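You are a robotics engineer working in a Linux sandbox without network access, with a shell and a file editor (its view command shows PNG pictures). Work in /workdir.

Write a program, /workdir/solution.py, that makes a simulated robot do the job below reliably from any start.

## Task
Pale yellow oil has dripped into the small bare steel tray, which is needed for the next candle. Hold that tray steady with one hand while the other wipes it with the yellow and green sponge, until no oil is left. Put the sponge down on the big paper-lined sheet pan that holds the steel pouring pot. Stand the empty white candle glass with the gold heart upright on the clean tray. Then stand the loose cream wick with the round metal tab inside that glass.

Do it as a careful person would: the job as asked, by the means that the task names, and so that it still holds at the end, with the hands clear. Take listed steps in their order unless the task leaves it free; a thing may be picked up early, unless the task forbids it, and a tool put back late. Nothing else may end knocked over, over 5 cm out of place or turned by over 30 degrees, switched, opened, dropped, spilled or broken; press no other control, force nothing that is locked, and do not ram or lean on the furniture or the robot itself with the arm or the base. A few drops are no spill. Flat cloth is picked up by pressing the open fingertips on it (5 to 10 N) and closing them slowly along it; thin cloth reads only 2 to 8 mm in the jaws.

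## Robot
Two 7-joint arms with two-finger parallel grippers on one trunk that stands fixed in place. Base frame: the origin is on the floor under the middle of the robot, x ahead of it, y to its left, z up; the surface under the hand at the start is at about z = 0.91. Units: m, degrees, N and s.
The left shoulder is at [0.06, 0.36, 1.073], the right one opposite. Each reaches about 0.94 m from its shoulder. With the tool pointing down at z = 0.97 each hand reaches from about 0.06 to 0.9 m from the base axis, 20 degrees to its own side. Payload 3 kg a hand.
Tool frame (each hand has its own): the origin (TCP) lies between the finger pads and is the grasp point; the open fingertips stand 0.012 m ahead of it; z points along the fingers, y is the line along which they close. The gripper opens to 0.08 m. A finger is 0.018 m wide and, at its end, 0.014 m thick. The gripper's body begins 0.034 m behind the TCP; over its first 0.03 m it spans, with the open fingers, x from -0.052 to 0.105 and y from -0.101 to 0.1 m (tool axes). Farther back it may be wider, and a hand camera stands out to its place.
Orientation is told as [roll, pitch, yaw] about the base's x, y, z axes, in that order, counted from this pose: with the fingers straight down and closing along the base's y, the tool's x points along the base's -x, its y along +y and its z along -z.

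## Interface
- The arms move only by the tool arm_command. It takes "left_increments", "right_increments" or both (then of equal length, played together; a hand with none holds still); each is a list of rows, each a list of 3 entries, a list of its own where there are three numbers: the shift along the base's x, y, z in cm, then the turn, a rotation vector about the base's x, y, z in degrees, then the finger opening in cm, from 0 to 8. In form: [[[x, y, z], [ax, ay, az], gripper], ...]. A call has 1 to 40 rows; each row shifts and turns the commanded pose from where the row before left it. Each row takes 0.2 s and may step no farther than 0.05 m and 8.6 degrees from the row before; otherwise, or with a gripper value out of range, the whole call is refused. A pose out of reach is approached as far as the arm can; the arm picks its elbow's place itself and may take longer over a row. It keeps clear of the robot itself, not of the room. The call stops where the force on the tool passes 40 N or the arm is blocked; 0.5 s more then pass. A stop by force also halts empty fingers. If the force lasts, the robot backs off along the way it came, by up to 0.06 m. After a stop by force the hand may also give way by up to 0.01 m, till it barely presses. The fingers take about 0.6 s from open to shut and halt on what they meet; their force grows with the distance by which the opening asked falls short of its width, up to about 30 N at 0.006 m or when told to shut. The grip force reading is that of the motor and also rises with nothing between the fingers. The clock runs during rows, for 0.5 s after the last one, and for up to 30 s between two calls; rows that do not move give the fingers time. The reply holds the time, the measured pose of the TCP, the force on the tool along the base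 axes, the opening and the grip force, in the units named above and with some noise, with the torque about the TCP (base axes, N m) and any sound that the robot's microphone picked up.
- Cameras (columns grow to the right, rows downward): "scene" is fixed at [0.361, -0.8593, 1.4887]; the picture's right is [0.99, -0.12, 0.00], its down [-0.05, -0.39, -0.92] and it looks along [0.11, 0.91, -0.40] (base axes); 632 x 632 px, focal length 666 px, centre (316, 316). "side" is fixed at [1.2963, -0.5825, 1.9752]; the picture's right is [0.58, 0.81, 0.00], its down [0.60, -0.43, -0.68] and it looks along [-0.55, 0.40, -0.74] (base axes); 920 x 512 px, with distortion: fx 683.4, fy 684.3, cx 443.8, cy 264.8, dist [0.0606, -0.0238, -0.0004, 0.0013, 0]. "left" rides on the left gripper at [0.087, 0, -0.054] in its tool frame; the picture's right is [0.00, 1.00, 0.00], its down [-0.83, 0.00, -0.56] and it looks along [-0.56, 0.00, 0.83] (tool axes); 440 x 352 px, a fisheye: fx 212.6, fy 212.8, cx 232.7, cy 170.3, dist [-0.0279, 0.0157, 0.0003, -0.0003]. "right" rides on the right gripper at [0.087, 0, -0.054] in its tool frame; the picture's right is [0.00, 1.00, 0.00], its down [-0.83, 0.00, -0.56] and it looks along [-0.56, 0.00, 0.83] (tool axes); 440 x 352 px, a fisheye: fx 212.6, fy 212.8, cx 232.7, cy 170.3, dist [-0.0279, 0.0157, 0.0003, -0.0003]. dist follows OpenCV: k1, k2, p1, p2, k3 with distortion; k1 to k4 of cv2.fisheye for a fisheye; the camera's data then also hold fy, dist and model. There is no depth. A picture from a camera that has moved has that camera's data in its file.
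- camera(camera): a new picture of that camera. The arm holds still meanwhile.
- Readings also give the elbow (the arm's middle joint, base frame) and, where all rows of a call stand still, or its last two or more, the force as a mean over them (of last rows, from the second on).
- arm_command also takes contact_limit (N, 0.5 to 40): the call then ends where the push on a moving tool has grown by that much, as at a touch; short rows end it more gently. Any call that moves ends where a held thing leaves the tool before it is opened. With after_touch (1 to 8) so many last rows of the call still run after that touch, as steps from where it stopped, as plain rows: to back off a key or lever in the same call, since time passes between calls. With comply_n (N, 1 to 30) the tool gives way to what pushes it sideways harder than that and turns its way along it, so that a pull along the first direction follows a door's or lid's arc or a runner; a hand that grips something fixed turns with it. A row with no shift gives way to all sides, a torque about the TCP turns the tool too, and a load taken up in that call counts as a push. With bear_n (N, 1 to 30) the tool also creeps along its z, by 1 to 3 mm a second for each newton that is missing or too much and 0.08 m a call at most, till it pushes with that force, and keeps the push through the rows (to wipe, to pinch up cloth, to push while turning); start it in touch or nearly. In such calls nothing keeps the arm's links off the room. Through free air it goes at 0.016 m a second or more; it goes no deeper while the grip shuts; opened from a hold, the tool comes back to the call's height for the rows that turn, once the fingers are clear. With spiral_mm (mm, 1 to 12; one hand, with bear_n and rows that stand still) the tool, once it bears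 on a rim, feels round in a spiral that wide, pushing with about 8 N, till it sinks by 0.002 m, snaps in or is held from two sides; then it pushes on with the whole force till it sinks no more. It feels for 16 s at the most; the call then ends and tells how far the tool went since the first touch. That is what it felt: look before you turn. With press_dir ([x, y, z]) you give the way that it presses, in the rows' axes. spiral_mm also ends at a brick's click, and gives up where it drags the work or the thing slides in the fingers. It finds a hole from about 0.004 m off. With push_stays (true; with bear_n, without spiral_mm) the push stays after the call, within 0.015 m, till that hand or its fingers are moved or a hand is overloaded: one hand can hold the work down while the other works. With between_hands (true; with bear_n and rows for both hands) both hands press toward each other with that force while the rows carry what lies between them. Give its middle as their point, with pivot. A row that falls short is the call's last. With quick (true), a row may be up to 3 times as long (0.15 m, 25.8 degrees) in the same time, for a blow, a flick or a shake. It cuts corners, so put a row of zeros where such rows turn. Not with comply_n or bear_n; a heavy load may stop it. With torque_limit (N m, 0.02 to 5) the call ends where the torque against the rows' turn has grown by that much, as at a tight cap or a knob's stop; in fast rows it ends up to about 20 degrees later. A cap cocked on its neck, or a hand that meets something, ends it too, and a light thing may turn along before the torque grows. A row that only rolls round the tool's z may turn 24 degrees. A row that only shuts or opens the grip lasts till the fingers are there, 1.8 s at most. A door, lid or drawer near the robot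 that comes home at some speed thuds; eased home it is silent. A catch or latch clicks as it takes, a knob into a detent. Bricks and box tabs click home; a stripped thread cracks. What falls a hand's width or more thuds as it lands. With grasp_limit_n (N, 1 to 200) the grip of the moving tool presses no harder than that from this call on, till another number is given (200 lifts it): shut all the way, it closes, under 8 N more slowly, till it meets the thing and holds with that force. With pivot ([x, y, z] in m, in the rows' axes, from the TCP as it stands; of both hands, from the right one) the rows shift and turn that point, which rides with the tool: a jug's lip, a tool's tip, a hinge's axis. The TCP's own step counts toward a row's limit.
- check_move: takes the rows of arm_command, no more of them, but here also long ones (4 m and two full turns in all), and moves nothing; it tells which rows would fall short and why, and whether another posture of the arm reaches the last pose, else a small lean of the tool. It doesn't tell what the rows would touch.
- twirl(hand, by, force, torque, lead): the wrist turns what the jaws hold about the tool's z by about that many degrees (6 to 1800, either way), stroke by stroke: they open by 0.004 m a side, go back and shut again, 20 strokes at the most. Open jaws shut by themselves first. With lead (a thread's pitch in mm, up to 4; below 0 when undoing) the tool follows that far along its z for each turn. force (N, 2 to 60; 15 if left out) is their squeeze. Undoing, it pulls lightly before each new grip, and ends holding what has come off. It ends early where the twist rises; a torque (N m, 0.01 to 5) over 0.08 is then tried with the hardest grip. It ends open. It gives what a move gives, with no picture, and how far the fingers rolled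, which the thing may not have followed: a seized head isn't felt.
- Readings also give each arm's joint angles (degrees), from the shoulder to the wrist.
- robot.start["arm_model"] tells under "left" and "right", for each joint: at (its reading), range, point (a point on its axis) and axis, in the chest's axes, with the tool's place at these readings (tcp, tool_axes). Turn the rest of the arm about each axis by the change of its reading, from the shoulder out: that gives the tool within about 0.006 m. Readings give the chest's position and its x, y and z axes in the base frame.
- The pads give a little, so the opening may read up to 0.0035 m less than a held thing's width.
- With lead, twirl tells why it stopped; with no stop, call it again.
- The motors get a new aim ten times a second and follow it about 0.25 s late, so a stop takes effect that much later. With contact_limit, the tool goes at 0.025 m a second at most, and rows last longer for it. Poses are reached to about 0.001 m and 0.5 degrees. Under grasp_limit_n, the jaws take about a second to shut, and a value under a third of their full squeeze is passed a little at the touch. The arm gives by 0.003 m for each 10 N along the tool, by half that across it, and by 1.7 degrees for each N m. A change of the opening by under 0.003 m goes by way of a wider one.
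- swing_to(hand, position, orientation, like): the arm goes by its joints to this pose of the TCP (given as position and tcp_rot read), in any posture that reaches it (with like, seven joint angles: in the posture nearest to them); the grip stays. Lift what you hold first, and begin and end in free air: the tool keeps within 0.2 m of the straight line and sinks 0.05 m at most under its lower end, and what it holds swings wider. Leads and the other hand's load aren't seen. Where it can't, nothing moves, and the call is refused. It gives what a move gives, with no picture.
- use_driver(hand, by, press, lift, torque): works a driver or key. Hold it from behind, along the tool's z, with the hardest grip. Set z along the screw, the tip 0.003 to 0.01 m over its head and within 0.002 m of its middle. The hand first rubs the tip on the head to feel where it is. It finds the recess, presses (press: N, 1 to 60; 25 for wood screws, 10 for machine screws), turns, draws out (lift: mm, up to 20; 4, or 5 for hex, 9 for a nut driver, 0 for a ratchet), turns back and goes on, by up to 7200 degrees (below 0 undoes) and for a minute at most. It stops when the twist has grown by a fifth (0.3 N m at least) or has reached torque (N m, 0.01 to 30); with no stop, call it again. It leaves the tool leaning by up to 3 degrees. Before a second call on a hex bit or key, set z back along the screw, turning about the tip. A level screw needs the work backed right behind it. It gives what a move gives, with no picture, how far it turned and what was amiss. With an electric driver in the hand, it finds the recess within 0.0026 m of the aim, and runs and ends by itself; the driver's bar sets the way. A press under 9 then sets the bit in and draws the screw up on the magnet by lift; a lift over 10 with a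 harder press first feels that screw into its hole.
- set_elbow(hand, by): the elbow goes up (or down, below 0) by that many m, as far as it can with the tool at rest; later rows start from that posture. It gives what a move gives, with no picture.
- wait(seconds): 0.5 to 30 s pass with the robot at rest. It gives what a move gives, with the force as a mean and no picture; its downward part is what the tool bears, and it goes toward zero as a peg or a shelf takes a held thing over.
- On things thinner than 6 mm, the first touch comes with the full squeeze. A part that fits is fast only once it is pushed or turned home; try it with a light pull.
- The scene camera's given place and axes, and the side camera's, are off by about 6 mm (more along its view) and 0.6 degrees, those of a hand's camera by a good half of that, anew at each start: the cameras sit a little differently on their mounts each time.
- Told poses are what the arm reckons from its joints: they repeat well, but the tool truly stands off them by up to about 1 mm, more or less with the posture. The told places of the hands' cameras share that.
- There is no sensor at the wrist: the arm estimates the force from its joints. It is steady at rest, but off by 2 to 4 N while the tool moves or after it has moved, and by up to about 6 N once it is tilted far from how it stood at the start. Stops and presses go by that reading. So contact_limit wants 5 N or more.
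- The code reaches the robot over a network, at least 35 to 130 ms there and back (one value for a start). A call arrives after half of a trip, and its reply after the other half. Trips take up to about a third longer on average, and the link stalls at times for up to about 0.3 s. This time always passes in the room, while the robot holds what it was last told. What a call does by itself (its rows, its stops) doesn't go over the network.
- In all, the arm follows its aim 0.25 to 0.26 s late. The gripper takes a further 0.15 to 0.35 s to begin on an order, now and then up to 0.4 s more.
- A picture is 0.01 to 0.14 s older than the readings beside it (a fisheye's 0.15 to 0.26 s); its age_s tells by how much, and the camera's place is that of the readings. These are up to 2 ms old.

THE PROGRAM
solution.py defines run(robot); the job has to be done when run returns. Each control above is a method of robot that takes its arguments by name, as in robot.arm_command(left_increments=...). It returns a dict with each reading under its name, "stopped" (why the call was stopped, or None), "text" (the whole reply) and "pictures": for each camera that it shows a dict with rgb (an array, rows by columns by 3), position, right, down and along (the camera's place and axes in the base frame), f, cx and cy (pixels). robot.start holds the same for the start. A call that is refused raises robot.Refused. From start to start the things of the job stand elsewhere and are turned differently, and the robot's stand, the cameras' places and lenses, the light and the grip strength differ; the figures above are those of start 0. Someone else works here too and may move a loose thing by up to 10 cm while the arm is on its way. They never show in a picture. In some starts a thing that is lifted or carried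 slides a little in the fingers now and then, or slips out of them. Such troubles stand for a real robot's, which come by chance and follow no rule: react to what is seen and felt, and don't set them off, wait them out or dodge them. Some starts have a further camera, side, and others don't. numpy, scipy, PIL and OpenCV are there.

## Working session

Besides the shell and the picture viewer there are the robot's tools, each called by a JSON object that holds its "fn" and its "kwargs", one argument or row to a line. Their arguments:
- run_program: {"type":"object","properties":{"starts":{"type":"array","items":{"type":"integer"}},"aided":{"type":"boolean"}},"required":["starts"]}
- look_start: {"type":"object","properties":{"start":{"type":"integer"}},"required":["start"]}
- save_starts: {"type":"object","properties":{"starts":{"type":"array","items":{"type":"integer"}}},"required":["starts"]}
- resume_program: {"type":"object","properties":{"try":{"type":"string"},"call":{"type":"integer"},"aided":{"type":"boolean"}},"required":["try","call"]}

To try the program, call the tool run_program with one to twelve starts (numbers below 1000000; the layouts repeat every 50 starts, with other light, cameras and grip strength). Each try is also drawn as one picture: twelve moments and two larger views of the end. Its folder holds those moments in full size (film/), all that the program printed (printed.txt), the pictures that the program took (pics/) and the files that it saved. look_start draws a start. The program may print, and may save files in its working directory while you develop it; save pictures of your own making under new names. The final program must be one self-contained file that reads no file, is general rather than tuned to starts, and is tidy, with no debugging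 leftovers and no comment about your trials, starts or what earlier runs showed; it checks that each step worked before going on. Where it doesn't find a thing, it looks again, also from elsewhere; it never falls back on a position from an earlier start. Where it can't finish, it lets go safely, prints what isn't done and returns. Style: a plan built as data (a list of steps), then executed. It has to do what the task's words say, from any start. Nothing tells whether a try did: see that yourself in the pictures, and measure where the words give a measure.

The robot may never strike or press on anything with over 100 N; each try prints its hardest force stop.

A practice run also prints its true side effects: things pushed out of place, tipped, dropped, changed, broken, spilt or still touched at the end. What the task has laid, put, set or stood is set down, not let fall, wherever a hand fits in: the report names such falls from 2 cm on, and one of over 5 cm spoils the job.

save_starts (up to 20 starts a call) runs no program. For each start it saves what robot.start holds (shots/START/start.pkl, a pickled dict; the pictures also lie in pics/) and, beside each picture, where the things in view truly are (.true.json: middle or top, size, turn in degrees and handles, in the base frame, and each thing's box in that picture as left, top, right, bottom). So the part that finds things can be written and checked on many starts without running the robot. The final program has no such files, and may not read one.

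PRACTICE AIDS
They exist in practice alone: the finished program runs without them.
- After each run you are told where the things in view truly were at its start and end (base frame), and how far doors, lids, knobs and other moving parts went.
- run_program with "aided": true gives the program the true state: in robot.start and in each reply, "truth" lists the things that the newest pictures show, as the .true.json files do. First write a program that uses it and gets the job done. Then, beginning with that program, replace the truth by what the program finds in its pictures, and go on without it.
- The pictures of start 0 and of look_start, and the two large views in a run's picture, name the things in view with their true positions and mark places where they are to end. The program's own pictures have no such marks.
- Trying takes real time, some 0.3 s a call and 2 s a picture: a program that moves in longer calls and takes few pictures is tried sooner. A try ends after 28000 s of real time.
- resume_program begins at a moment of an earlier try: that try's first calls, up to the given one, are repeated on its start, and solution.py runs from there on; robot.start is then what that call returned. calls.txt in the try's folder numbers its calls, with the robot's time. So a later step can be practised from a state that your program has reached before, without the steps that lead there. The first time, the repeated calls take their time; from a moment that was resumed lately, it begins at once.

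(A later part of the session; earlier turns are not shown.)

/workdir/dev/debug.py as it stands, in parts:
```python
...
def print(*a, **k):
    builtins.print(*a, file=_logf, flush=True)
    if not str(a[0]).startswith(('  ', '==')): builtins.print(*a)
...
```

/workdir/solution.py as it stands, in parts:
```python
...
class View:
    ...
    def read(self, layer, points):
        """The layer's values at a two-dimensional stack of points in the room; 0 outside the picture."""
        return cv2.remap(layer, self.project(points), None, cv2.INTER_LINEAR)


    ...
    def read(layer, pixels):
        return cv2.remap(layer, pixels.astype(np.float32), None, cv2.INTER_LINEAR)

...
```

```bash
cd /workdir; cat src/b_view.py
```

```text
# ---------------------------------------------------------------- pictures

def ramp(values, low, high):
    """-1 at low, +1 at high, a straight line in between."""
    return np.clip(2 * (values - low) / (high - low) - 1, -1, 1).astype(np.float32)


def white_of(picture):
    """The colour of the grey gripper body at the foot of a hand camera's picture."""
    rows, columns = picture['rgb'].shape[:2]
    return np.median(picture['rgb'][int(0.95 * rows):, columns // 3:2 * columns // 3].reshape(-1, 3), 0) + 4.0


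def doubled(across, down):
    """A vector in the picture with its angle doubled, so that opposite directions count as the same."""
    return np.stack([across ** 2 - down ** 2, 2 * across * down], -1)


def edge_directions(logs):
    """For each pixel the doubled direction across the edge there; its length nears 1 on a clear edge."""
    across, down = (cv2.Sobel(logs, -1, *order, scale=1 / 8) for order in ((1, 0), (0, 1)))
    strength = cv2.GaussianBlur((across ** 2 + down ** 2).sum(-1), (0, 0), 1.0)
    return cv2.GaussianBlur(doubled(across, down).sum(2), (0, 0), 1.0) / (strength[..., None] + 0.0008)


class View:
    """A picture of a hand's fisheye camera, with its colours counted from a known white."""

    def __init__(self, picture, white, hidden=()):
        self.position = np.array(picture['position'], float)
        self.axes = np.array([picture['right'], picture['down'], picture['along']], float)
        self.focal = np.array([picture['f'], picture.get('fy', picture['f'])], np.float32)
        self.centre = np.array([picture['cx'], picture['cy']], np.float32)
        self.lens = np.array(picture['dist'][:4], np.float32)
        rgb = cv2.GaussianBlur(picture['rgb'].astype(np.float32), (0, 0), 0.6)
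        self.logs = np.log((rgb + 4) / white).astype(np.float32)
        self.clear = self._clear_part(rgb, hidden)
        self.unburnt = self.clear * (rgb.max(-1) < 245)
        light = self.logs[..., 1]
        red = (self.logs[..., 0] - light) * (rgb.min(-1) < 235)
        yellow = (light - self.logs[..., 2]) * (rgb.min(-1) < 235)
        self.strand = np.dstack([self.logs[..., 2], red + yellow, self.clear])
        self.edges = edge_directions(self.logs) * self.clear[..., None]
        self.oil = (yellow - red) * self.unburnt
        self.grey = np.minimum(ramp(np.maximum(red, yellow), 0.32, 0.14),
                               np.maximum(ramp(light, -1.5, -1.0), -0.3)) * self.clear
        self.green = np.minimum(ramp(red, -0.02, -0.26), ramp(yellow, 0.0, 0.2)) * self.clear
        self.paper = np.minimum(ramp(red / np.maximum(yellow, 0.05), 0.80, 0.62),
                                np.minimum(ramp(yellow, 0.2, 0.32), ramp(red, 0.06, 0.16))) * self.clear

    def _clear_part(self, rgb, hidden):
        """1 inside the lens's circle where no part of the robot is in the way, else 0."""
        rows, columns = np.indices(rgb.shape[:2])
        across = (columns - self.centre[0]) / self.focal[0]
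        down = (rows - self.centre[1]) / self.focal[1]
        clear = ((np.hypot(across, down) < 1.05) & (down < 0.67 - 0.3 * across ** 2)).astype(np.float32)
        return self._blank(clear, hidden)

    def _blank(self, layer, balls):
        angles = np.linspace(0, 2 * np.pi, 16)[:, None]
        for *centre, radius in balls:
            offset = np.array(centre) - self.position
            if offset @ self.axes[2] > radius:
                across = unit(np.cross(offset, self.axes[1]))
                ring = np.cos(angles) * across + np.sin(angles) * np.cross(unit(offset), across)
                cv2.fillConvexPoly(layer, self.project(centre + radius * ring).astype(np.int32), 0)
        return layer

    def ignore_lines_in(self, balls):
        self.strand[..., 2] = self._blank(self.strand[..., 2].copy(), balls)

    def project(self, points):
        local = ((np.asarray(points) - self.position) @ self.axes.T).astype(np.float32)
        off_axis = np.hypot(local[..., 0], local[..., 1]) + 1e-9
        angle = np.minimum(np.arctan2(off_axis, local[..., 2]), 1.6)
        a2, k = angle * angle, self.lens
        bent = angle * (1 + a2 * (k[0] + a2 * (k[1] + a2 * (k[2] + a2 * k[3]))))
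        return local[..., :2] * (bent / off_axis)[..., None] * self.focal + self.centre

    def read(self, layer, points):
        """The layer's values at a two-dimensional stack of points in the room; 0 outside the picture."""
        return cv2.remap(layer, self.project(points), None, cv2.INTER_LINEAR)


def seen(views, layer, points):
    """A layer's value at the points, as the mean over the views that show them."""
    total = sum(view.read(getattr(view, layer), points) for view in views)
    return total / np.maximum(sum(view.read(view.clear, points) for view in views), 1)


def stamp(points, yaw, step):
    """A square raster, with the points (u, v) turned by the yaw about its middle; its cells add up to 1."""
    reach = math.ceil(np.linalg.norm(points[:, :2], axis=1).max() / step)
    raster = np.zeros((2 * reach + 1,) * 2, np.float32)
    np.add.at(raster, tuple((np.rint(placed([0, 0, yaw], points)[:, :2] / step).astype(int) + reach).T), 1)
    return raster / len(points)


def sweep(raster, step, points, yaws):
    """For each yaw and each cell of the raster: its mean over the points (u, v) laid there."""
    return np.array([cv2.filter2D(raster, -1, stamp(points, yaw, step), borderType=cv2.BORDER_CONSTANT)
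                     for yaw in yaws])


def find_pattern(views, pattern, area, step, least):
    """Where a level pattern fits best, as (x, y, yaw), or None if it fits less well than least.

    The pattern is a list of (layer, weight, points); it looks the same after half a turn.
    """
    cells, yaws = grid(area, step), np.arange(0, 180, 6)
    scores = sum(weight * sweep(seen(views, layer, raised(cells, points[:, 2].mean())), step, points, yaws)
                 for layer, weight, points in pattern)
    turn, row, column = np.unravel_index(scores.argmax(), scores.shape)

    def score(flats):
        return sum(weight * seen(views, layer, placed(flats, points)).mean(1) for layer, weight, points in pattern)

    flat, fit = maximise(score, [*cells[row, column], yaws[turn]], [step, step, 3], count=60)
    find_pattern.fit = fit
    return flat if fit > least else None


def band(half, z, *offsets):
    """Outlines at these distances outside a rectangle (below 0: inside it)."""
    return np.vstack([outline(half + offset, z) for offset in offsets])


# ---------------------------------------------------------------- finding the things

def find_sponge(views, area=WORK_AREA):
    top = TABLE_Z + SPONGE_HEIGHT - 0.002
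    return find_pattern(views, [('green', 0.5, band(SPONGE_HALF, top, -0.0015, -0.005, -0.009, -0.018)),
                                ('green', -0.5, band(SPONGE_HALF, top, 0.0015, 0.005, 0.009))], area, 0.005, 0.45)


def find_tray(views, area=WORK_AREA):
    rim = TABLE_Z + 0.009
    return find_pattern(views, [('grey', 0.5, band(TRAY_HALF, rim, -0.004, -0.008, -0.013, -0.025)),
                                ('grey', -0.5, band(TRAY_HALF, rim, 0.0, 0.004, 0.008, 0.015))], area, 0.006, 0.4)


def find_pan(views, area=WORK_AREA):
    """The pan is tan paper inside a steel rim."""
    table = band(PAN_HALF, TABLE_Z + 0.026, 0.006, 0.014)
    return find_pattern(views, [('grey', 0.3, band(PAN_HALF, TABLE_Z + 0.023, -0.002, -0.007, -0.012)),
                                ('paper', 0.2, band(PAPER_HALF, FLOOR_Z, -0.008, -0.04)),
                                ('grey', -0.3, table), ('paper', -0.2, table)], area, 0.008, 0.2)


def find_oil(views, tray):
    """The oily spots (u, v) on the tray's floor, and the share of the floor that could be judged."""
    step = 0.002
    half = TRAY_FLOOR_HALF - 0.004
    cells = grid((-half[0], half[0], -half[1], half[1]), step)
    points = placed(tray, raised(cells, FLOOR_Z).reshape(-1, 3)).reshape(cells.shape[:2] + (3,))
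    stain = np.full(cells.shape[:2], np.nan)
    for view in views:
        fair = cv2.erode(np.float32((view.read(view.unburnt, points) > 0.99) & (view.read(view.green, points) < -0.2)),
                         np.ones((5, 5)))
        if fair.mean() > 0.2:
            oil = view.read(view.oil, points)
            oil = cv2.GaussianBlur((oil - np.median(oil[fair > 0])) * fair, (0, 0), 1.5)
            stain = np.fmin(stain, np.where(fair > 0, oil, np.nan))     # a reflection shows in one view only
    count, labels = cv2.connectedComponents(np.uint8(stain > 0.06))
    patches = [k for k in range(1, count) if (labels == k).sum() >= 12 and stain[labels == k].max() > 0.1]
    find_oil.stain = stain
    return cells[np.isin(labels, patches)], float(np.isfinite(stain).mean())


def glass_fit(view, places, margin):
    """How well a white glass that stands on each of these places fits the picture."""
    away = unit(raised(places - view.position, 0))[:, None]
    foot, top, radius = GLASS_FOOT, GLASS_HEIGHT, GLASS_RADIUS + 0.001
    rim, base, sides = np.arange(0, 360, 10), np.arange(120, 250, 20), np.linspace(foot, top, 7)[1:-1]
    angles = np.radians(np.r_[rim, base, 90 + 0 * sides, 270 + 0 * sides])[:, None]
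    middle = places[:, None] + np.r_[top + 0 * rim, foot + 0 * base, sides, sides][:, None] * UP
    outward = np.cos(angles) * away + np.sin(angles) * np.cross(UP, away)
    inner, contour, outer = (middle + (radius + k * margin) * outward for k in (-1, 0, 1))
    onward = np.where(np.arange(len(angles))[:, None] < len(rim) + len(base), np.cross(UP, outward), UP)
    tangent = unit(view.project(contour + 0.002 * onward) - view.project(contour))
    aligned = -(view.read(view.edges, contour) * doubled(tangent[..., 0], tangent[..., 1])).sum(-1)
    step = np.tanh(np.abs(view.read(view.logs, inner) - view.read(view.logs, outer)).max(-1) / 0.25)
    grey = sum(view.read(view.grey, middle + share * radius * outward) for share in (0.35, 0.85)) / 2
    return (0.5 * aligned + 0.2 * step * view.read(view.clear, outer) + 0.3 * grey).mean(1)


def find_glass(views, area):
    """The (x, y) of the white glass, standing upright, or None."""
    def score(places, margin=0.002):
        return np.mean([glass_fit(view, places, margin) for view in views], 0)

    cells = raised(grid(area, 0.004).reshape(-1, 2), FLOOR_Z)
    rough = np.concatenate([score(part, 0.003) for part in np.array_split(cells, len(cells) // 2000 + 1)])
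    place, fit = maximise(lambda places: score(places) - 500 * (places[:, 2] - FLOOR_Z) ** 2,
                          cells[rough.argmax()], [0.004, 0.004, 0.004], 6)
    find_glass.fit = [fit, 100 * (place[2] - FLOOR_Z)]
    return place[:2] if fit > 0.7 else None


def is_cream(middle, *sides):
    """Whether a line is warm in colour, or at least warmer than a cool ground."""
    return middle[..., 1] > np.minimum(np.max(sides, 0)[..., 1] + 0.035, 0.05)


def strand_evidence(middle, *sides):
    """0 to 1 for a thin cream line on an even ground: paler than a coloured one, or warmer than a grey one."""
    low, high = np.min(sides, 0), np.max(sides, 0)
    rise = middle - high - 0.25 * (high - low)
    contrast = np.maximum(rise[..., 0] * (low[..., 1] > 0.35), rise[..., 1] * (high[..., 1] < 0.4))
    even = np.clip((0.6 - (high - low)[..., 0]) / 0.3, 0, 1)
    return np.tanh(np.maximum(contrast, 0) / 0.15) * even * low[..., 2] * is_cream(middle, *sides)


def wick_fit(view, wicks):
    """How well each of a stack of wick frames fits the picture, from 0 to 1."""
    def shown(local):
        points = wicks.position[:, None] + np.einsum('nij,mj->nmi', wicks.axes, local)
        return view.project(points), np.linalg.norm(points - view.position, axis=-1, keepdims=True)

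    def read(layer, pixels):
        return cv2.remap(layer, pixels.astype(np.float32), None, cv2.INTER_LINEAR)

    def bordered(pixels, normals):
        return (read(view.edges, pixels) * doubled(normals[..., 0], normals[..., 1])).sum(-1)

    line, distance = shown(wick_shape(np.r_[np.linspace(0.01, WICK_LENGTH - 0.003, 26), WICK_LENGTH + 0.005]))
    across, radius = unit(np.gradient(line, axis=1))[..., ::-1] * [1, -1], 0.0012 * view.focal[0] / distance
    samples = [read(view.strand, line + k * (radius + 2) * across) for k in (0, -1, 1, -1.8, 1.8)]
    borders = np.minimum(*(bordered(line + k * (radius + 0.7) * across, across) for k in (-1, 1)))
    strand = 0.6 * strand_evidence(*samples) + 0.4 * np.maximum(borders, 0) * is_cream(*samples)
    edge, _ = shown(TAB_RADIUS * heading(np.arange(0, 360, 30)))
    outward = unit(edge - edge.mean(1, keepdims=True))
    step = np.abs(read(view.logs, edge - 1.2 * outward) - read(view.logs, edge + 2.0 * outward)).max(-1)
    tab = (np.tanh(step / 0.25) * read(view.clear, edge)).mean(1)
    return 0.75 * strand[:, :-1].mean(1) + 0.25 * tab - 0.06 * strand[:, -1]       # the last point is past the tip


def rim_balls(flat, half, z, radius):
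    points = placed(flat, outline(half, z, radius))
    return np.c_[points, np.full(len(points), radius)]


def lying_wick_guesses(view, area, count=6):
    """The (x, y, yaw) and bow of the places where thin pale lines follow the wick's curve best."""
    step, pad = 0.0025, 32
    cells = raised(grid(area, step / 2), FLOOR_Z + 0.005)
    raster = view.read(view.strand, cells)
    raster[..., 2] *= np.linalg.norm((cells - view.position)[..., :2], axis=-1) < 0.3      # farther off it is too thin
    lines = []
    for direction in np.arange(8) * 22.5:
        shift = np.rint(3 * heading(direction + 90)[:2]).astype(int)
        evidence = strand_evidence(raster, *(np.roll(raster, k * shift, (0, 1)) for k in (-1, 1, -2, 2)))
        lines.append(np.pad(cv2.dilate(np.float32(evidence), np.ones((3, 3)))[::2, ::2], pad))
    rows, columns = np.array(lines[0].shape) - 2 * pad
    shape, guesses = wick_shape(np.linspace(0.01, WICK_LENGTH - 0.003, 16)), []
    for bow in (-1, 1):
        for yaw in range(0, 360, 4):
            points = placed([0, 0, yaw], np.c_[shape[:, 2] - WICK_LENGTH / 2, bow * shape[:, 0], shape[:, 1]])
            total = np.zeros((rows, columns), np.float32)
            for (i, j), along in zip(np.rint(points[:, :2] / step).astype(int) + pad, np.gradient(points, axis=0)):
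                total += lines[round(bearing(along) / 22.5) % 8][i:i + rows, j:j + columns]
            _, best, _, (column, row) = cv2.minMaxLoc(total)
            guesses.append((best, np.array([area[0] + row * step, area[2] + column * step, yaw]), bow))
    chosen = []
    for _, flat, bow in sorted(guesses, key=lambda guess: -guess[0]):
        if all(length(flat[:2] - other[:2]) > 0.02 or abs(wrap(flat[2] - other[2])) > 20 for other, _ in chosen):
            chosen.append((flat, bow))
    return chosen[:count]


def only(frames):
    return Frame(frames.position[0], frames.axes[0])


def find_lying_wick(views, area, rims):
    """The frame of the wick where it lies on its side, or None. rims are balls over shiny edges that aren't it."""
    found = []
    for view in views:
        view.ignore_lines_in(rims)
        for flat, bow in lying_wick_guesses(view, area):
            flat, fit = maximise(lambda flats: wick_fit(view, lying_wicks(flats, bow)), flat, [0.007, 0.007, 3], 7, 250)
            found.append((fit, only(lying_wicks(flat[None], bow))))
    fit, wick = max(found, key=lambda entry: entry[0])
    find_lying_wick.fit = sorted([round(f[0], 2) for f in found])[::-1]
    return wick if fit > 0.58 else None


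def find_wick_in_glass(views, glass):
    """The frame of the wick where it stands or leans in the glass, or None."""
    room, found = GLASS_RADIUS - TAB_RADIUS - 0.002, []
    guesses = np.random.default_rng(0).uniform([-room, -room, 0, 0, -0.005], [room, room, 360, 360, 0.005], (30000, 5))
    for wicks in (standing_wicks, leaning_wicks):
        def score(places):
            frames, heights = wicks(glass, places[:, :4]), places[:, 4]     # the height allows for the camera's mount
            frames = Frame(frames.position + heights[:, None] * UP, frames.axes)
            fit = np.mean([wick_fit(view, frames) for view in views], 0)
            return fit - 50 * np.maximum(np.hypot(places[:, 0], places[:, 1]) - room, 0) - 400 * heights ** 2

        for guess in guesses[np.argsort(-score(guesses))[:6]]:
            place, fit = maximise(score, guess, [0.003, 0.003, 8, 25, 0.003], 8, 300)
            found.append((fit, only(wicks(glass, place[None, :4]))))
    fit, wick = max(found, key=lambda entry: entry[0])
    find_wick_in_glass.fit = [max(f[0] for f in found[:6]), max(f[0] for f in found[6:])]
    return wick if fit > 0.35 else None


def refit_wick(views, wick, along, turn):
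    """The frame of a wick that is pinched at along, as the pictures show it, or None if they don't.

    It may have turned about its own axes by about turn. A shift is put down to the camera's mount, unless the wick
    has clearly slid through the jaws.
    """
    pivot, spread = wick_shape(along), np.r_[0.004, 0.004, 0.004, turn]

    def frames(changes):
        turns = turned(changes[:, 3:])
        return Frame(wick.position + (pivot + changes[:, :3] - turns @ pivot) @ wick.axes.T, wick.axes @ turns)

    def score(changes):
        fit = np.mean([wick_fit(view, frames(changes)) for view in views], 0)
        return fit - 0.008 * ((changes / spread) ** 2).sum(1)

    change, fit = maximise(score, np.zeros(6), spread, rounds=9, count=1000)
    refit_wick.fit = np.r_[fit, 1000 * change[:3], change[3:]]
    change[:3] *= [0, 0, abs(change[2]) > 0.009]
    return only(frames(change[None])) if fit > 0.3 else None


def free_paper(views, pan, step):
    """A raster over the pan, and for each cell how far it is from anything that isn't bare paper."""
    cells = grid(around(pan, length(PAN_HALF)), step)
    offsets = cells - pan[:2]
    inside = ((np.abs(offsets @ heading(pan[2])[:2]) < PAPER_HALF[0])
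              & (np.abs(offsets @ heading(pan[2] + 90)[:2]) < PAPER_HALF[1]))
    bare = seen(views, 'paper', raised(cells, FLOOR_Z)) > 0.1
    return cells, cv2.distanceTransform(np.uint8(inside & bare), cv2.DIST_L2, 5) * step
```

```bash
cd /workdir; cat src/c_choices.py
```

```text
# ---------------------------------------------------------------- choosing grips and places

SPONGE_GRIP_Z, SPONGE_PITCH, SPONGE_SQUEEZED = 0.937, -18, 0.04
HOLD_Z, HOLD_PITCH, HOLD_OPENING = 0.927, -18, 0.04
GLASS_GRIP_Z, GLASS_PITCH = 0.985, -22
WICK_GRIP_Z = 0.926
WICK_PINCHES = [(0.028, 0.024), (0.06, 0.02), (0.016, 0.013)]       # to pick it up: how far from the tab, how open
WICK_TIP_GRIP = 0.135                           # how far from the tab it is held to be stood
WICK_SET_BACK = [0, 4, 0]                       # it topples easily toward its bow, so it is set down leaning away

Wipe = namedtuple('Wipe', 'hand yaw low high hold crowded')


def choose_wipe(tray, oil, hand=None):
    """Which hand wipes, between which (u, v) the sponge's middle goes, and where the other hand presses.

    The hands face each other along the tray, with the holding one at the end that is free of oil.
    The given hand keeps the sponge if there is room for it.
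    """
    end = 1 if oil[:, 0].mean() > 0 else -1
    room = TRAY_FLOOR_HALF - SPONGE_HALF - [0.003, 0.005]
    middle = (oil.min(0) + oil.max(0)) / 2
    low, high = (np.clip(middle + sign * np.array([0.01, 0.03]), -room, room) for sign in (-1, 1))
    low[0], high[0] = np.sort(end * np.maximum(end * np.array([low[0], high[0]]), 0.02))
    centre, options = at_height(tray, FLOOR_Z), []
    for wiper in HANDS:
        yaws = [wrist_yaw(wiper, centre, tray[2] + turn) for turn in (0, 180)]
        for yaw in (yaw for yaw in yaws if yaw is not None):
            corners = placed(tray, [[u, v, SPONGE_GRIP_Z] for u in (low[0], high[0]) for v in (low[1], high[1])])
            swept = np.vstack([arm_balls(wiper, Pose(corner, yaw, SPONGE_PITCH), 0.045) for corner in corners])
            for turn in (-30, -15, 0, 15, 30, 150, 165, 180, 195, 210):
                hold_yaw = wrist_yaw(OTHER[wiper], centre, tray[2] + turn)
                tips = np.abs(placed([0, 0, turn], filled([0.009, HOLD_OPENING / 2 + 0.014], 0))[:, :2]).max(0)
                u, v = TRAY_FLOOR_HALF - 0.003 - tips
                for aside in (-v, 0, v) if hold_yaw is not None else ():
                    hold = Pose(placed(tray, [[-end * u, aside, HOLD_Z]])[0], hold_yaw, HOLD_PITCH)
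                    holder = arm_balls(OTHER[wiper], hold, HOLD_OPENING)
                    gap, crowded = gap_between(swept, holder), gap_between(swept, holder[-len(FOREARM_SHARES):]) < 0.045
                    options.append((min(gap, 0.04) + 0.1 * gap - 0.1 * abs(aside)
                                    + (0.03 if wiper == hand else 0.008 if wiper == 'right' else 0),
                                    Wipe(wiper, yaw, low, high, hold, crowded)))
    return max(options, key=lambda option: option[0])[1]


def wipe_strokes(wipe):
    """The sponge's way as (u, v): from the oil's middle outward, then in lanes across and along the tray."""
    shares = [(0.5, 0.5), (0.2, 0.3), (0.8, 0.3), (0.8, 0.7), (0.2, 0.7),
              (0, 0), (1, 0), (1, 1), (0, 1), (0, 0), (0.5, 0), (0.5, 1), (1, 1), (1, 0),
              (0, 0.25), (1, 0.5), (0, 0.75), (0.5, 0.5)]
    return wipe.low + np.array(shares) * (wipe.high - wipe.low)


def sponge_grip(hand, sponge, next_yaw=None):
    """The pose that takes the sponge across its width with the least turning of the wrist."""
    point = at_height(sponge, SPONGE_GRIP_Z)
    easy = bearing(point - SHOULDER[hand])
    wanted = easy if next_yaw is None else (2 * easy + next_yaw) / 3
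    yaws = [wrist_yaw(hand, point, sponge[2] + turn) for turn in (0, 180)]
    return Pose(point, min((yaw for yaw in yaws if yaw is not None), key=lambda yaw: abs(yaw - wanted)), SPONGE_PITCH)


def sponge_rest(hand, views, pan, wick, posts):
    """The pose that lays the sponge on bare paper in the pan, clear of the wick and the posts, or None."""
    step = 0.003
    cells, room = free_paper(views, pan, step)
    if wick is not None:
        for point in [wick_point(wick, along) for along in np.linspace(0, WICK_LENGTH, 16)]:
            room = np.minimum(room, np.linalg.norm(cells - point[:2], axis=-1) - 0.028)
    footprint = np.vstack([filled(SPONGE_HALF, 0, step / 2), filled([0.009, 0.036], 0, step / 2)])
    far = np.linalg.norm(cells - SHOULDER[hand][:2], axis=-1)
    options = []
    for yaw in bearing(at_height(pan, 0) - SHOULDER[hand]) + np.arange(-60, 61, 6):
        clearance = cv2.erode(np.float32(room), np.uint8(stamp(footprint, yaw, step) > 0))
        merit = np.where(clearance > 0.002, np.minimum(clearance, 0.009) - 0.08 * far, -1)
        row, column = np.unravel_index(merit.argmax(), merit.shape)
        level = Pose(at_height(cells[row, column], SPONGE_GRIP_Z + 0.003), yaw, SPONGE_PITCH)
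        hinge = np.cross(UP, heading(bearing(SHOULDER[hand] - level.position)))
        for lean in (0, 5, 10) if merit[row, column] > -1 else ():
            pose = Pose.from_axes(level.position, turned(lean * hinge) @ level.axes, yaw)
            if spare_reach(hand, pose) > -0.003 and gap_to_posts(arm_balls(hand, pose, 0.074), posts) > 0.01:
                options.append((merit[row, column] - 0.0004 * lean, pose))
    return max(options, key=lambda option: option[0])[1] if options else None


def glass_grip(centre):
    """The right hand pinches the wall on its own side and leans back toward its shoulder."""
    yaw = bearing(at_height(centre, 0) - SHOULDER['right'])
    return Pose(at_height(centre, GLASS_GRIP_Z) + (GLASS_RADIUS - 0.002) * heading(yaw - 90), yaw, GLASS_PITCH)


def glass_post(centre):
    return (centre[0], centre[1], GLASS_RADIUS, FLOOR_Z + GLASS_HEIGHT)


def wick_grip(wick, along):
    """The right hand pinches the lying wick near the tab, which leaves the tip free for the left.

    The fingers stand as upright as the reach allows, so that the wick lies well inside the pads.
    """
    point = at_height(wick_point(wick, along), WICK_GRIP_Z)
    easy = easy_yaw('right', point)
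    yaw = easy + np.clip(wrap(bearing(wick_direction(wick, along)) - easy), -155, 155)
    poses = [Pose(point, yaw, pitch) for pitch in range(-3, -16, -2)]
    return next((pose for pose in poses if spare_reach('right', pose) > 0.004), poses[-1])


def offering_pose(held):
    """The pose in which the right hand points the held wick's tip up and toward the left hand."""
    poses = [Pose([0.48, -0.12, 1.06], yaw, -45) for yaw in range(30, 150, 3)]
    return min(poses, key=lambda pose: abs(bearing(wick_direction(carried(held, pose), WICK_TIP_GRIP)) - 90))


def tip_grip(wick):
    """The left hand takes the tip with its fingers along the wick, closing in the plane of its bow."""
    along, point = -wick_direction(wick, WICK_TIP_GRIP), wick_point(wick, WICK_TIP_GRIP)
    easy = easy_yaw('left', point)
    poses = [Pose.from_axes(point, np.c_[normal, np.cross(along, normal), along], easy)
             for normal in (wick.axes[:, 1], -wick.axes[:, 1])]
    return min(poses, key=lambda pose: abs(pose.angles[0] - easy))


def standing_pose(held, tab):
    """The pose in which the left hand holds the wick upright with its tab at this point."""
    yaw = bearing(tab - SHOULDER['left'])
    axes = turned((yaw - Pose.from_axes(tab, held.axes.T, 0).angles[0]) * UP) @ held.axes.T
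    return Pose.from_axes(tab - axes @ held.position, axes, yaw)
```

```bash
cd /workdir; grep -nE '\.fit|\.stain|debug|truth|open\(' solution.py; python - <<'E'
import ast,re
src=open('/workdir/solution.py').read()
t=ast.parse(src)
names=[]
for n in t.body:
    if isinstance(n,(ast.FunctionDef,ast.ClassDef)):
        names.append(n.name)
        if isinstance(n,ast.ClassDef): names+= [m.name for m in n.body if isinstance(m,ast.FunctionDef)]
    elif isinstance(n,ast.Assign):
        for x in ast.walk(n.targets[0]):
            if isinstance(x,ast.Name): names.append(x.id)
print([n for n in names if len(re.findall(r'\b'+n+r'\b',src))<2])
for f in ast.walk(t):
    if isinstance(f,ast.FunctionDef):
        st={x.id for x in ast.walk(f) if isinstance(x,ast.Name) and isinstance(x.ctx,ast.Store)}|{a.arg for a in f.args.args}
        ld={x.id for x in ast.walk(f) if isinstance(x,ast.Name) and isinstance(x.ctx,ast.Load)}
        if st-ld-{'_','self'}: print(f.name, st-ld)
E
cp solution.py dev/final_a.py
```

```text
['run']
```

{"fn": "run_program", "kwargs": {
  "starts": [30,31,32,33,34,35]
}}

```text
start 30: the program ran to its end; ended at 170 s after 114 calls; force stops 0; side effects: none; picture: runs/041_start30/film.png
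truly, at the start (base frame, m): sponge middle [0.488, -0.162, 0.926]; drip tray middle [0.533, 0.122, 0.915], turned -8.0 degrees; front sheet pan top [0.835, -0.074, 0.912], turned -91.0 degrees; candle glass middle [0.816, -0.009, 0.956], turned -91.0 degrees; drip tray top [0.533, 0.125, 0.912], turned -8.0 degrees; tabbed wick middle [0.849, -0.077, 0.918], turned -91.0 degrees
truly, at the end (base frame, m): sponge middle [0.732, -0.158, 0.929]; drip tray middle [0.533, 0.122, 0.915], turned -8.0 degrees; front sheet pan top [0.835, -0.074, 0.912], turned -91.0 degrees; candle glass middle [0.531, 0.13, 0.957], turned -75.0 degrees; drip tray top [0.534, 0.125, 0.912], turned -8.0 degrees; tabbed wick middle [0.534, 0.135, 1.005], turned 66.0 degrees; kitchen scale tare button middle [0.694, 0.465, 0.929], slid to -0.0 (shut 0.0, open 0.002); tool drawer middle [0.587, -0.48, 0.829], slid to 0.0 (shut 0.0, open 0.3)
truly, parts that move: label drawer slides from 0 (shut) to 300 (open) mm: 0 at the start, 0 to 0 on the way, 0 at the end; tool drawer slides from 0 (shut) to 300 (open) mm: 0 at the start, 0 to 0 on the way, 0 at the end; kitchen scale tare button slides from 0 (shut) to 2 (open) mm: -0 at the start, -0 to -0 on the way, -0 at the end; thermometer key slides from 0 (shut) to 2 (open) mm: -0 at the start, -0 to -0 on the way, -0 at the end
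wipe the oil out of the tray: a move was stopped: stopped in row 2 (right hand): the held thing left the tool; the commanded pose is now the measured one
Done.

start 31: the program ran to its end; ended at 154 s after 105 calls; force stops 0; side effects: none; picture: runs/041_start31/film.png
truly, at the start (base frame, m): sponge middle [0.488, -0.093, 0.926]; drip tray middle [0.411, 0.144, 0.915], turned -54.0 degrees; front sheet pan top [0.735, -0.074, 0.912], turned -91.0 degrees; candle glass middle [0.716, -0.009, 0.956], turned -91.0 degrees; drip tray top [0.413, 0.146, 0.912], turned -54.0 degrees; tabbed wick middle [0.749, -0.077, 0.918], turned -91.0 degrees; kitchen scale tare button middle [0.594, 0.465, 0.929], slid to -0.0 (shut 0.0, open 0.002); curled label strip middle [0.632, 0.031, 0.927], turned -91.0 degrees; candle glass middle [0.718, 0.093, 0.956], turned -91.0 degrees; stirring stick middle [0.738, -0.193, 0.914], turned -2.0 degrees; stirring stick middle [0.74, -0.244, 0.914], turned -3.0 degrees
truly, at the end (base frame, m): sponge middle [0.645, -0.144, 0.929]; drip tray middle [0.411, 0.144, 0.915], turned -54.0 degrees; front sheet pan top [0.735, -0.074, 0.912], turned -91.0 degrees; candle glass middle [0.41, 0.142, 0.957], turned -74.0 degrees; drip tray top [0.414, 0.146, 0.912], turned -54.0 degrees; tabbed wick middle [0.414, 0.148, 1.005], turned 53.0 degrees; kitchen scale tare button middle [0.594, 0.465, 0.929], slid to -0.0 (shut 0.0, open 0.002); fig candle middle [0.63, -0.61, 0.954], turned -90.0 degrees; tool drawer middle [0.487, -0.48, 0.829], slid to 0.0 (shut 0.0, open 0.3); kitchen scale middle [0.68, 0.52, 0.919], turned -90.0 degrees; pine candle middle [0.65, -0.73, 0.954], turned -90.0 degrees
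truly, parts that move: kitchen scale tare button slides from 0 (shut) to 2 (open) mm: -0 at the start, -0 to -0 on the way, -0 at the end; label drawer slides from 0 (shut) to 300 (open) mm: 0 at the start, 0 to 0 on the way, 0 at the end; tool drawer slides from 0 (shut) to 300 (open) mm: 0 at the start, 0 to 0 on the way, 0 at the end; thermometer key slides from 0 (shut) to 2 (open) mm: -0 at the start, -0 to -0 on the way, -0 at the end
Done.

start 32: the program ran to its end; ended at 154 s after 102 calls; force stops 0; side effects: none; picture: runs/041_start32/film.png
truly, at the start (base frame, m): sponge middle [0.409, -0.08, 0.926]; drip tray middle [0.451, 0.125, 0.915], turned -29.0 degrees; front sheet pan top [0.785, -0.074, 0.912], turned -91.0 degrees; candle glass middle [0.766, -0.009, 0.956], turned -91.0 degrees; drip tray top [0.452, 0.128, 0.912], turned -29.0 degrees; tabbed wick middle [0.799, -0.077, 0.918], turned -91.0 degrees; curled label strip middle [0.682, 0.031, 0.927], turned -91.0 degrees; stirring stick middle [0.788, -0.193, 0.914], turned -2.0 degrees; sheet pan middle [0.785, -0.074, 0.923], turned -91.0 degrees; stirring stick middle [0.79, -0.244, 0.914], turned -3.0 degrees; parchment liner middle [0.793, -0.074, 0.914], its own corners [[0.64, 0.137, 0.913], [0.635, -0.281, 0.913], [0.939, -0.263, 0.932], [0.943, 0.111, 0.93]], 100% lying open
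truly, at the end (base frame, m): sponge middle [0.685, -0.14, 0.929]; drip tray middle [0.451, 0.125, 0.915], turned -29.0 degrees; front sheet pan top [0.785, -0.074, 0.912], turned -91.0 degrees; candle glass middle [0.454, 0.129, 0.957], turned -75.0 degrees; drip tray top [0.453, 0.127, 0.912], turned -29.0 degrees; tabbed wick middle [0.462, 0.132, 1.005], turned 54.0 degrees; kitchen scale tare button middle [0.644, 0.465, 0.929], slid to -0.0 (shut 0.0, open 0.002); fig candle middle [0.68, -0.61, 0.954], turned -90.0 degrees; tool drawer middle [0.537, -0.48, 0.829], slid to 0.0 (shut 0.0, open 0.3)
truly, parts that move: label drawer slides from 0 (shut) to 300 (open) mm: 0 at the start, 0 to 0 on the way, 0 at the end; kitchen scale tare button slides from 0 (shut) to 2 (open) mm: -0 at the start, -0 to -0 on the way, -0 at the end; thermometer key slides from 0 (shut) to 2 (open) mm: -0 at the start, -0 to -0 on the way, -0 at the end; tool drawer slides from 0 (shut) to 300 (open) mm: 0 at the start, 0 to 0 on the way, 0 at the end
Done.

start 33: the program ran to its end; ended at 173 s after 111 calls; force stops 0; side effects: none; picture: runs/041_start33/film.png
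truly, at the start (base frame, m): sponge middle [0.442, -0.051, 0.926]; drip tray middle [0.47, 0.112, 0.915], turned 171.0 degrees; front sheet pan top [0.785, -0.074, 0.912], turned -91.0 degrees; candle glass middle [0.766, -0.009, 0.956], turned -91.0 degrees; drip tray top [0.47, 0.109, 0.912], turned 171.0 degrees; tabbed wick middle [0.799, -0.077, 0.918], turned -91.0 degrees; stirring stick middle [0.788, -0.193, 0.914], turned -2.0 degrees; stirring stick middle [0.79, -0.244, 0.914], turned -3.0 degrees; sheet pan middle [0.785, -0.074, 0.923], turned -91.0 degrees; kitchen scale tare button middle [0.644, 0.465, 0.929], slid to -0.0 (shut 0.0, open 0.002); parchment liner middle [0.793, -0.074, 0.914], its own corners [[0.64, 0.137, 0.913], [0.635, -0.281, 0.913], [0.939, -0.263, 0.932], [0.943, 0.111, 0.93]], 100% lying open; curled label strip middle [0.682, 0.031, 0.927], turned -91.0 degrees; beaker middle [0.884, -0.186, 0.947], turned 95.0 degrees; beaker middle [0.888, -0.243, 0.947], turned 95.0 degrees
truly, at the end (base frame, m): sponge middle [0.702, -0.148, 0.929]; drip tray middle [0.47, 0.112, 0.915], turned 171.0 degrees; front sheet pan top [0.785, -0.074, 0.912], turned -91.0 degrees; candle glass middle [0.474, 0.118, 0.957], turned -79.0 degrees; drip tray top [0.47, 0.109, 0.912], turned 171.0 degrees; tabbed wick middle [0.479, 0.12, 1.005], turned 61.0 degrees; kitchen scale tare button middle [0.644, 0.465, 0.929], slid to -0.0 (shut 0.0, open 0.002); fig candle middle [0.68, -0.61, 0.954], turned -90.0 degrees; tool drawer middle [0.537, -0.48, 0.829], slid to 0.0 (shut 0.0, open 0.3); thermometer key middle [0.65, 0.662, 0.924], slid to -0.0 (shut 0.0, open 0.002); probe thermometer middle [0.65, 0.76, 0.917], turned -90.0 degrees
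truly, parts that move: kitchen scale tare button slides from 0 (shut) to 2 (open) mm: -0 at the start, -0 to -0 on the way, -0 at the end; label drawer slides from 0 (shut) to 300 (open) mm: 0 at the start, 0 to 0 on the way, 0 at the end; tool drawer slides from 0 (shut) to 300 (open) mm: 0 at the start, 0 to 0 on the way, 0 at the end; thermometer key slides from 0 (shut) to 2 (open) mm: -0 at the start, -0 to -0 on the way, -0 at the end
Done.

start 34: the program ran to its end; ended at 228 s after 134 calls; force stops 0; side effects: white glass a tipped; labels a was pushed out of place; picture: runs/041_start34/film.png
truly, at the start (base frame, m): sponge middle [0.407, -0.13, 0.926]; drip tray middle [0.483, 0.137, 0.915], turned 111.0 degrees; front sheet pan top [0.785, -0.074, 0.912], turned -91.0 degrees; candle glass middle [0.766, -0.009, 0.956], turned -91.0 degrees; drip tray top [0.48, 0.136, 0.912], turned 111.0 degrees; tabbed wick middle [0.799, -0.077, 0.918], turned -91.0 degrees; kitchen scale tare button middle [0.644, 0.465, 0.929], slid to -0.0 (shut 0.0, open 0.002); curled label strip middle [0.682, 0.031, 0.927], turned -91.0 degrees; stirring stick middle [0.788, -0.193, 0.914], turned -2.0 degrees; kitchen scale middle [0.73, 0.52, 0.919], turned -90.0 degrees; stirring stick middle [0.79, -0.244, 0.914], turned -3.0 degrees; sheet pan middle [0.785, -0.074, 0.923], turned -91.0 degrees; parchment liner middle [0.793, -0.074, 0.914], its own corners [[0.64, 0.137, 0.913], [0.635, -0.281, 0.913], [0.939, -0.263, 0.932], [0.943, 0.111, 0.93]], 100% lying open; candle glass middle [0.768, 0.093, 0.956], turned -91.0 degrees; beaker middle [0.884, -0.186, 0.947], turned 95.0 degrees; beaker middle [0.888, -0.243, 0.947], turned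 95.0 degrees
truly, at the end (base frame, m): sponge middle [0.701, -0.145, 0.929]; drip tray middle [0.483, 0.137, 0.915], turned 111.0 degrees; front sheet pan top [0.785, -0.074, 0.912], turned -91.0 degrees; candle glass middle [0.682, 0.031, 0.953], turned -19.0 degrees; drip tray top [0.48, 0.136, 0.912], turned 111.0 degrees; tabbed wick middle [0.799, -0.078, 0.918], turned -91.0 degrees; kitchen scale tare button middle [0.644, 0.465, 0.929], slid to -0.0 (shut 0.0, open 0.002); fig candle middle [0.68, -0.61, 0.954], turned -90.0 degrees; tool drawer middle [0.537, -0.48, 0.829], slid to 0.0 (shut 0.0, open 0.3); probe thermometer middle [0.65, 0.76, 0.917], turned -90.0 degrees
truly, parts that move: kitchen scale tare button slides from 0 (shut) to 2 (open) mm: -0 at the start, -0 to -0 on the way, -0 at the end; label drawer slides from 0 (shut) to 300 (open) mm: 0 at the start, 0 to 0 on the way, 0 at the end; tool drawer slides from 0 (shut) to 300 (open) mm: 0 at the start, 0 to 0 on the way, 0 at the end; thermometer key slides from 0 (shut) to 2 (open) mm: -0 at the start, -0 to -0 on the way, -0 at the end
stand the glass on the tray: the glass has left the right hand
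stand the glass on the tray: the glass can't be seen
stand the glass on the tray: the glass doesn't stay in one place
stand the glass on the tray: the glass can't be seen
Not done: stand the glass on the tray; stand the wick in the glass

start 35: the program ran to its end; ended at 153 s after 99 calls; force stops 0; side effects: none; picture: runs/041_start35/film.png
truly, at the start (base frame, m): sponge middle [0.467, -0.163, 0.926]; drip tray middle [0.473, 0.113, 0.915], turned 150.0 degrees; front sheet pan top [0.785, -0.074, 0.912], turned -91.0 degrees; candle glass middle [0.766, -0.009, 0.956], turned -91.0 degrees; drip tray top [0.472, 0.11, 0.912], turned 150.0 degrees; tabbed wick middle [0.799, -0.077, 0.918], turned -91.0 degrees; kitchen scale tare button middle [0.644, 0.465, 0.929], slid to -0.0 (shut 0.0, open 0.002); candle glass middle [0.768, 0.093, 0.956], turned -91.0 degrees; kitchen scale middle [0.73, 0.52, 0.919], turned -90.0 degrees; curled label strip middle [0.682, 0.031, 0.927], turned -91.0 degrees; pouring pot middle [0.869, 0.03, 0.972], turned 89.0 degrees
truly, at the end (base frame, m): sponge middle [0.703, -0.138, 0.929]; drip tray middle [0.473, 0.113, 0.915], turned 150.0 degrees; front sheet pan top [0.785, -0.074, 0.912], turned -91.0 degrees; candle glass middle [0.47, 0.114, 0.957], turned -77.0 degrees; drip tray top [0.472, 0.11, 0.912], turned 150.0 degrees; tabbed wick middle [0.477, 0.113, 1.005], turned 53.0 degrees; kitchen scale tare button middle [0.644, 0.465, 0.929], slid to -0.0 (shut 0.0, open 0.002); fig candle middle [0.68, -0.61, 0.954], turned -90.0 degrees; tool drawer middle [0.537, -0.48, 0.829], slid to 0.0 (shut 0.0, open 0.3)
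truly, parts that move: kitchen scale tare button slides from 0 (shut) to 2 (open) mm: -0 at the start, -0 to -0 on the way, -0 at the end; label drawer slides from 0 (shut) to 300 (open) mm: 0 at the start, 0 to 0 on the way, 0 at the end; tool drawer slides from 0 (shut) to 300 (open) mm: 0 at the start, 0 to 0 on the way, 0 at the end; thermometer key slides from 0 (shut) to 2 (open) mm: -0 at the start, -0 to -0 on the way, -0 at the end
Done.
```

View /workdir/runs/041_start34/film.png

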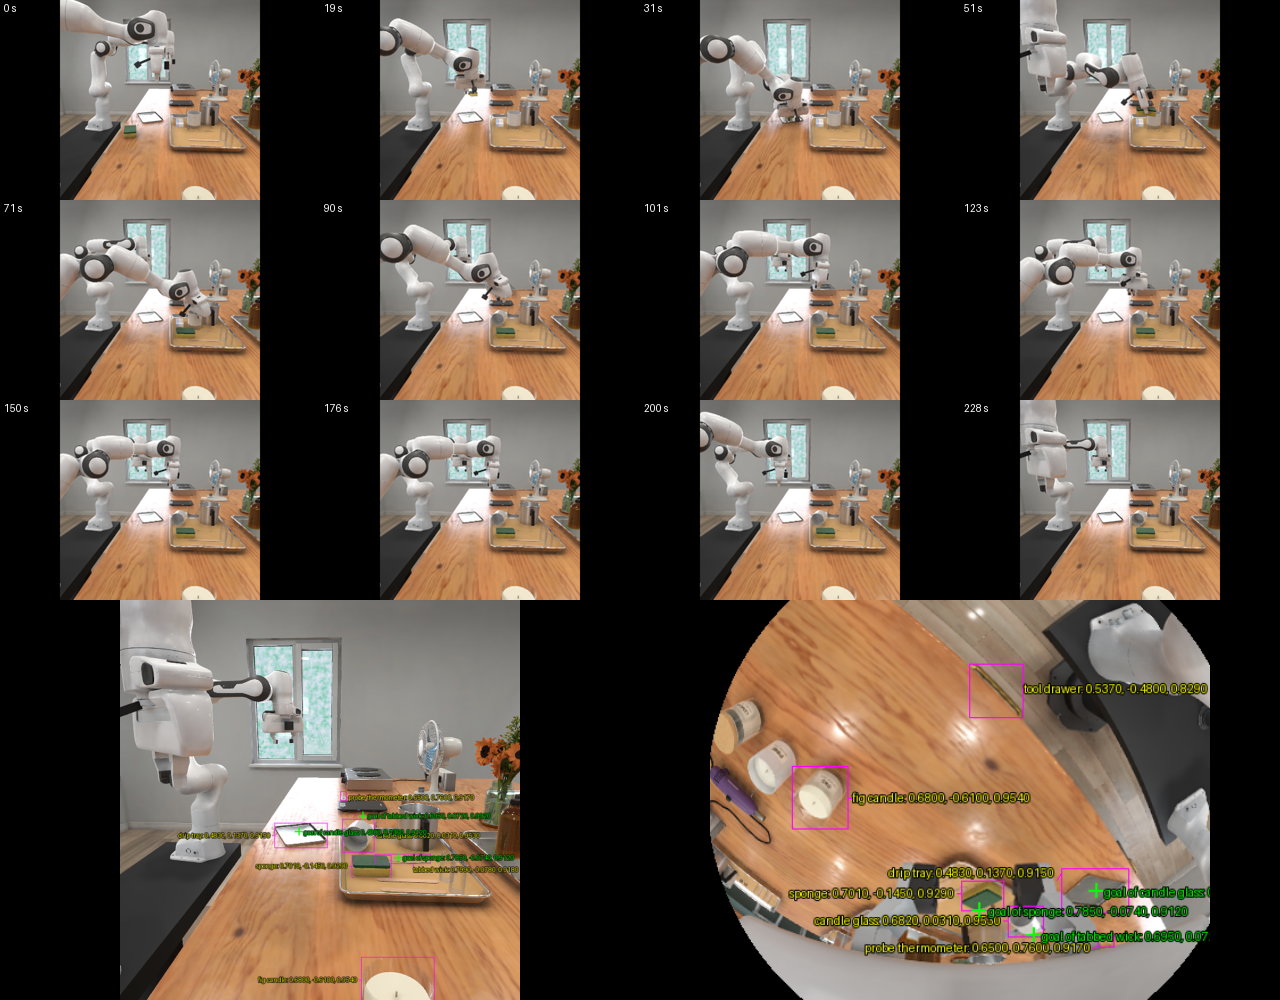

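```bash
cd /workdir; ls runs/041_start34 runs/041_start34/pics | head -80; cut -c1-260 runs/041_start34/calls.txt | sed -n 40,80p
```

```text
runs/041_start34:
calls.txt
film
film.png
pics
printed.txt
solution.py

runs/041_start34/pics:
000_left.json
000_left.png
000_right.json
000_right.png
000_scene.json
000_scene.png
000_side.json
000_side.png
002_left.json
002_left.png
003_right.json
003_right.png
006_left.json
006_left.png
013_right.json
013_right.png
016_right.json
016_right.png
033_right.json
033_right.png
035_right.json
035_right.png
038_left.json
038_left.png
046_left.json
046_left.png
049_right.json
049_right.png
059_right.json
059_right.png
062_right.json
062_right.png
064_right.json
064_right.png
067_right.json
067_right.png
069_right.json
069_right.png
072_right.json
072_right.png
074_right.json
074_right.png
077_right.json
077_right.png
079_right.json
079_right.png
082_right.json
082_right.png
084_right.json
084_right.png
087_right.json
087_right.png
089_right.json
089_right.png
092_right.json
092_right.png
094_right.json
094_right.png
097_right.json
097_right.png
099_right.json
099_right.png
102_right.json
102_right.png
104_right.json
104_right.png
106_right.json
106_right.png
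109_right.json
109_right.png
111_right.json
40 66.7 s arm_command
41 69.2 s arm_command
42 70.8 s arm_command
43 72.0 s arm_command
44 73.7 s arm_command
45 76.6 s arm_command
46 79.0 s arm_command
47 79.1 s camera
48 82.4 s arm_command
49 82.5 s camera
50 86.2 s arm_command
51 86.3 s camera
52 89.7 s arm_command
53 89.8 s camera
54 92.2 s arm_command
55 92.3 s camera
56 95.1 s arm_command
57 95.2 s camera
58 98.8 s arm_command
59 98.8 s camera
60 101.0 s arm_command
61 101.0 s camera
62 104.1 s arm_command
63 104.1 s camera
64 107.5 s arm_command
65 107.6 s camera
66 111.9 s arm_command
67 112.0 s camera
68 116.0 s arm_command
69 116.0 s camera
70 120.1 s arm_command
71 120.2 s camera
72 123.4 s arm_command
73 123.5 s camera
74 127.7 s arm_command
75 127.7 s camera
76 132.0 s arm_command
77 132.1 s camera
78 136.2 s arm_command
79 136.2 s camera
80 140.8 s arm_command
```

```bash
cd /workdir; cut -c1-260 runs/041_start30/calls.txt | sed -n 1,45p
```

```text
1 2.9 s arm_command
2 2.9 s camera
3 3.0 s camera
4 8.0 s arm_command
5 8.1 s camera
6 9.1 s arm_command
7 11.1 s arm_command
8 12.4 s arm_command
9 14.2 s arm_command
10 15.8 s arm_command
11 19.3 s arm_command
12 19.3 s camera
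13 21.2 s arm_command
14 21.3 s camera
15 22.4 s arm_command
16 23.6 s arm_command
17 24.8 s arm_command
18 25.9 s arm_command
19 28.9 s arm_command
20 30.4 s arm_command
21 30.4 s camera
22 31.9 s arm_command
23 31.9 s camera
24 33.9 s arm_command
25 35.8 s arm_command
26 37.5 s arm_command
27 40.7 s arm_command
28 42.5 s arm_command
29 43.5 s arm_command
30 45.3 s arm_command
31 46.7 s arm_command
32 47.9 s arm_command
33 51.4 s arm_command
34 54.0 s arm_command
35 56.1 s arm_command
36 57.6 s arm_command
37 60.2 s arm_command
38 60.2 s camera
39 61.6 s arm_command
40 61.7 s camera
41 65.1 s arm_command
42 65.2 s camera
43 66.5 s arm_command
44 68.9 s arm_command
45 70.7 s arm_command
```

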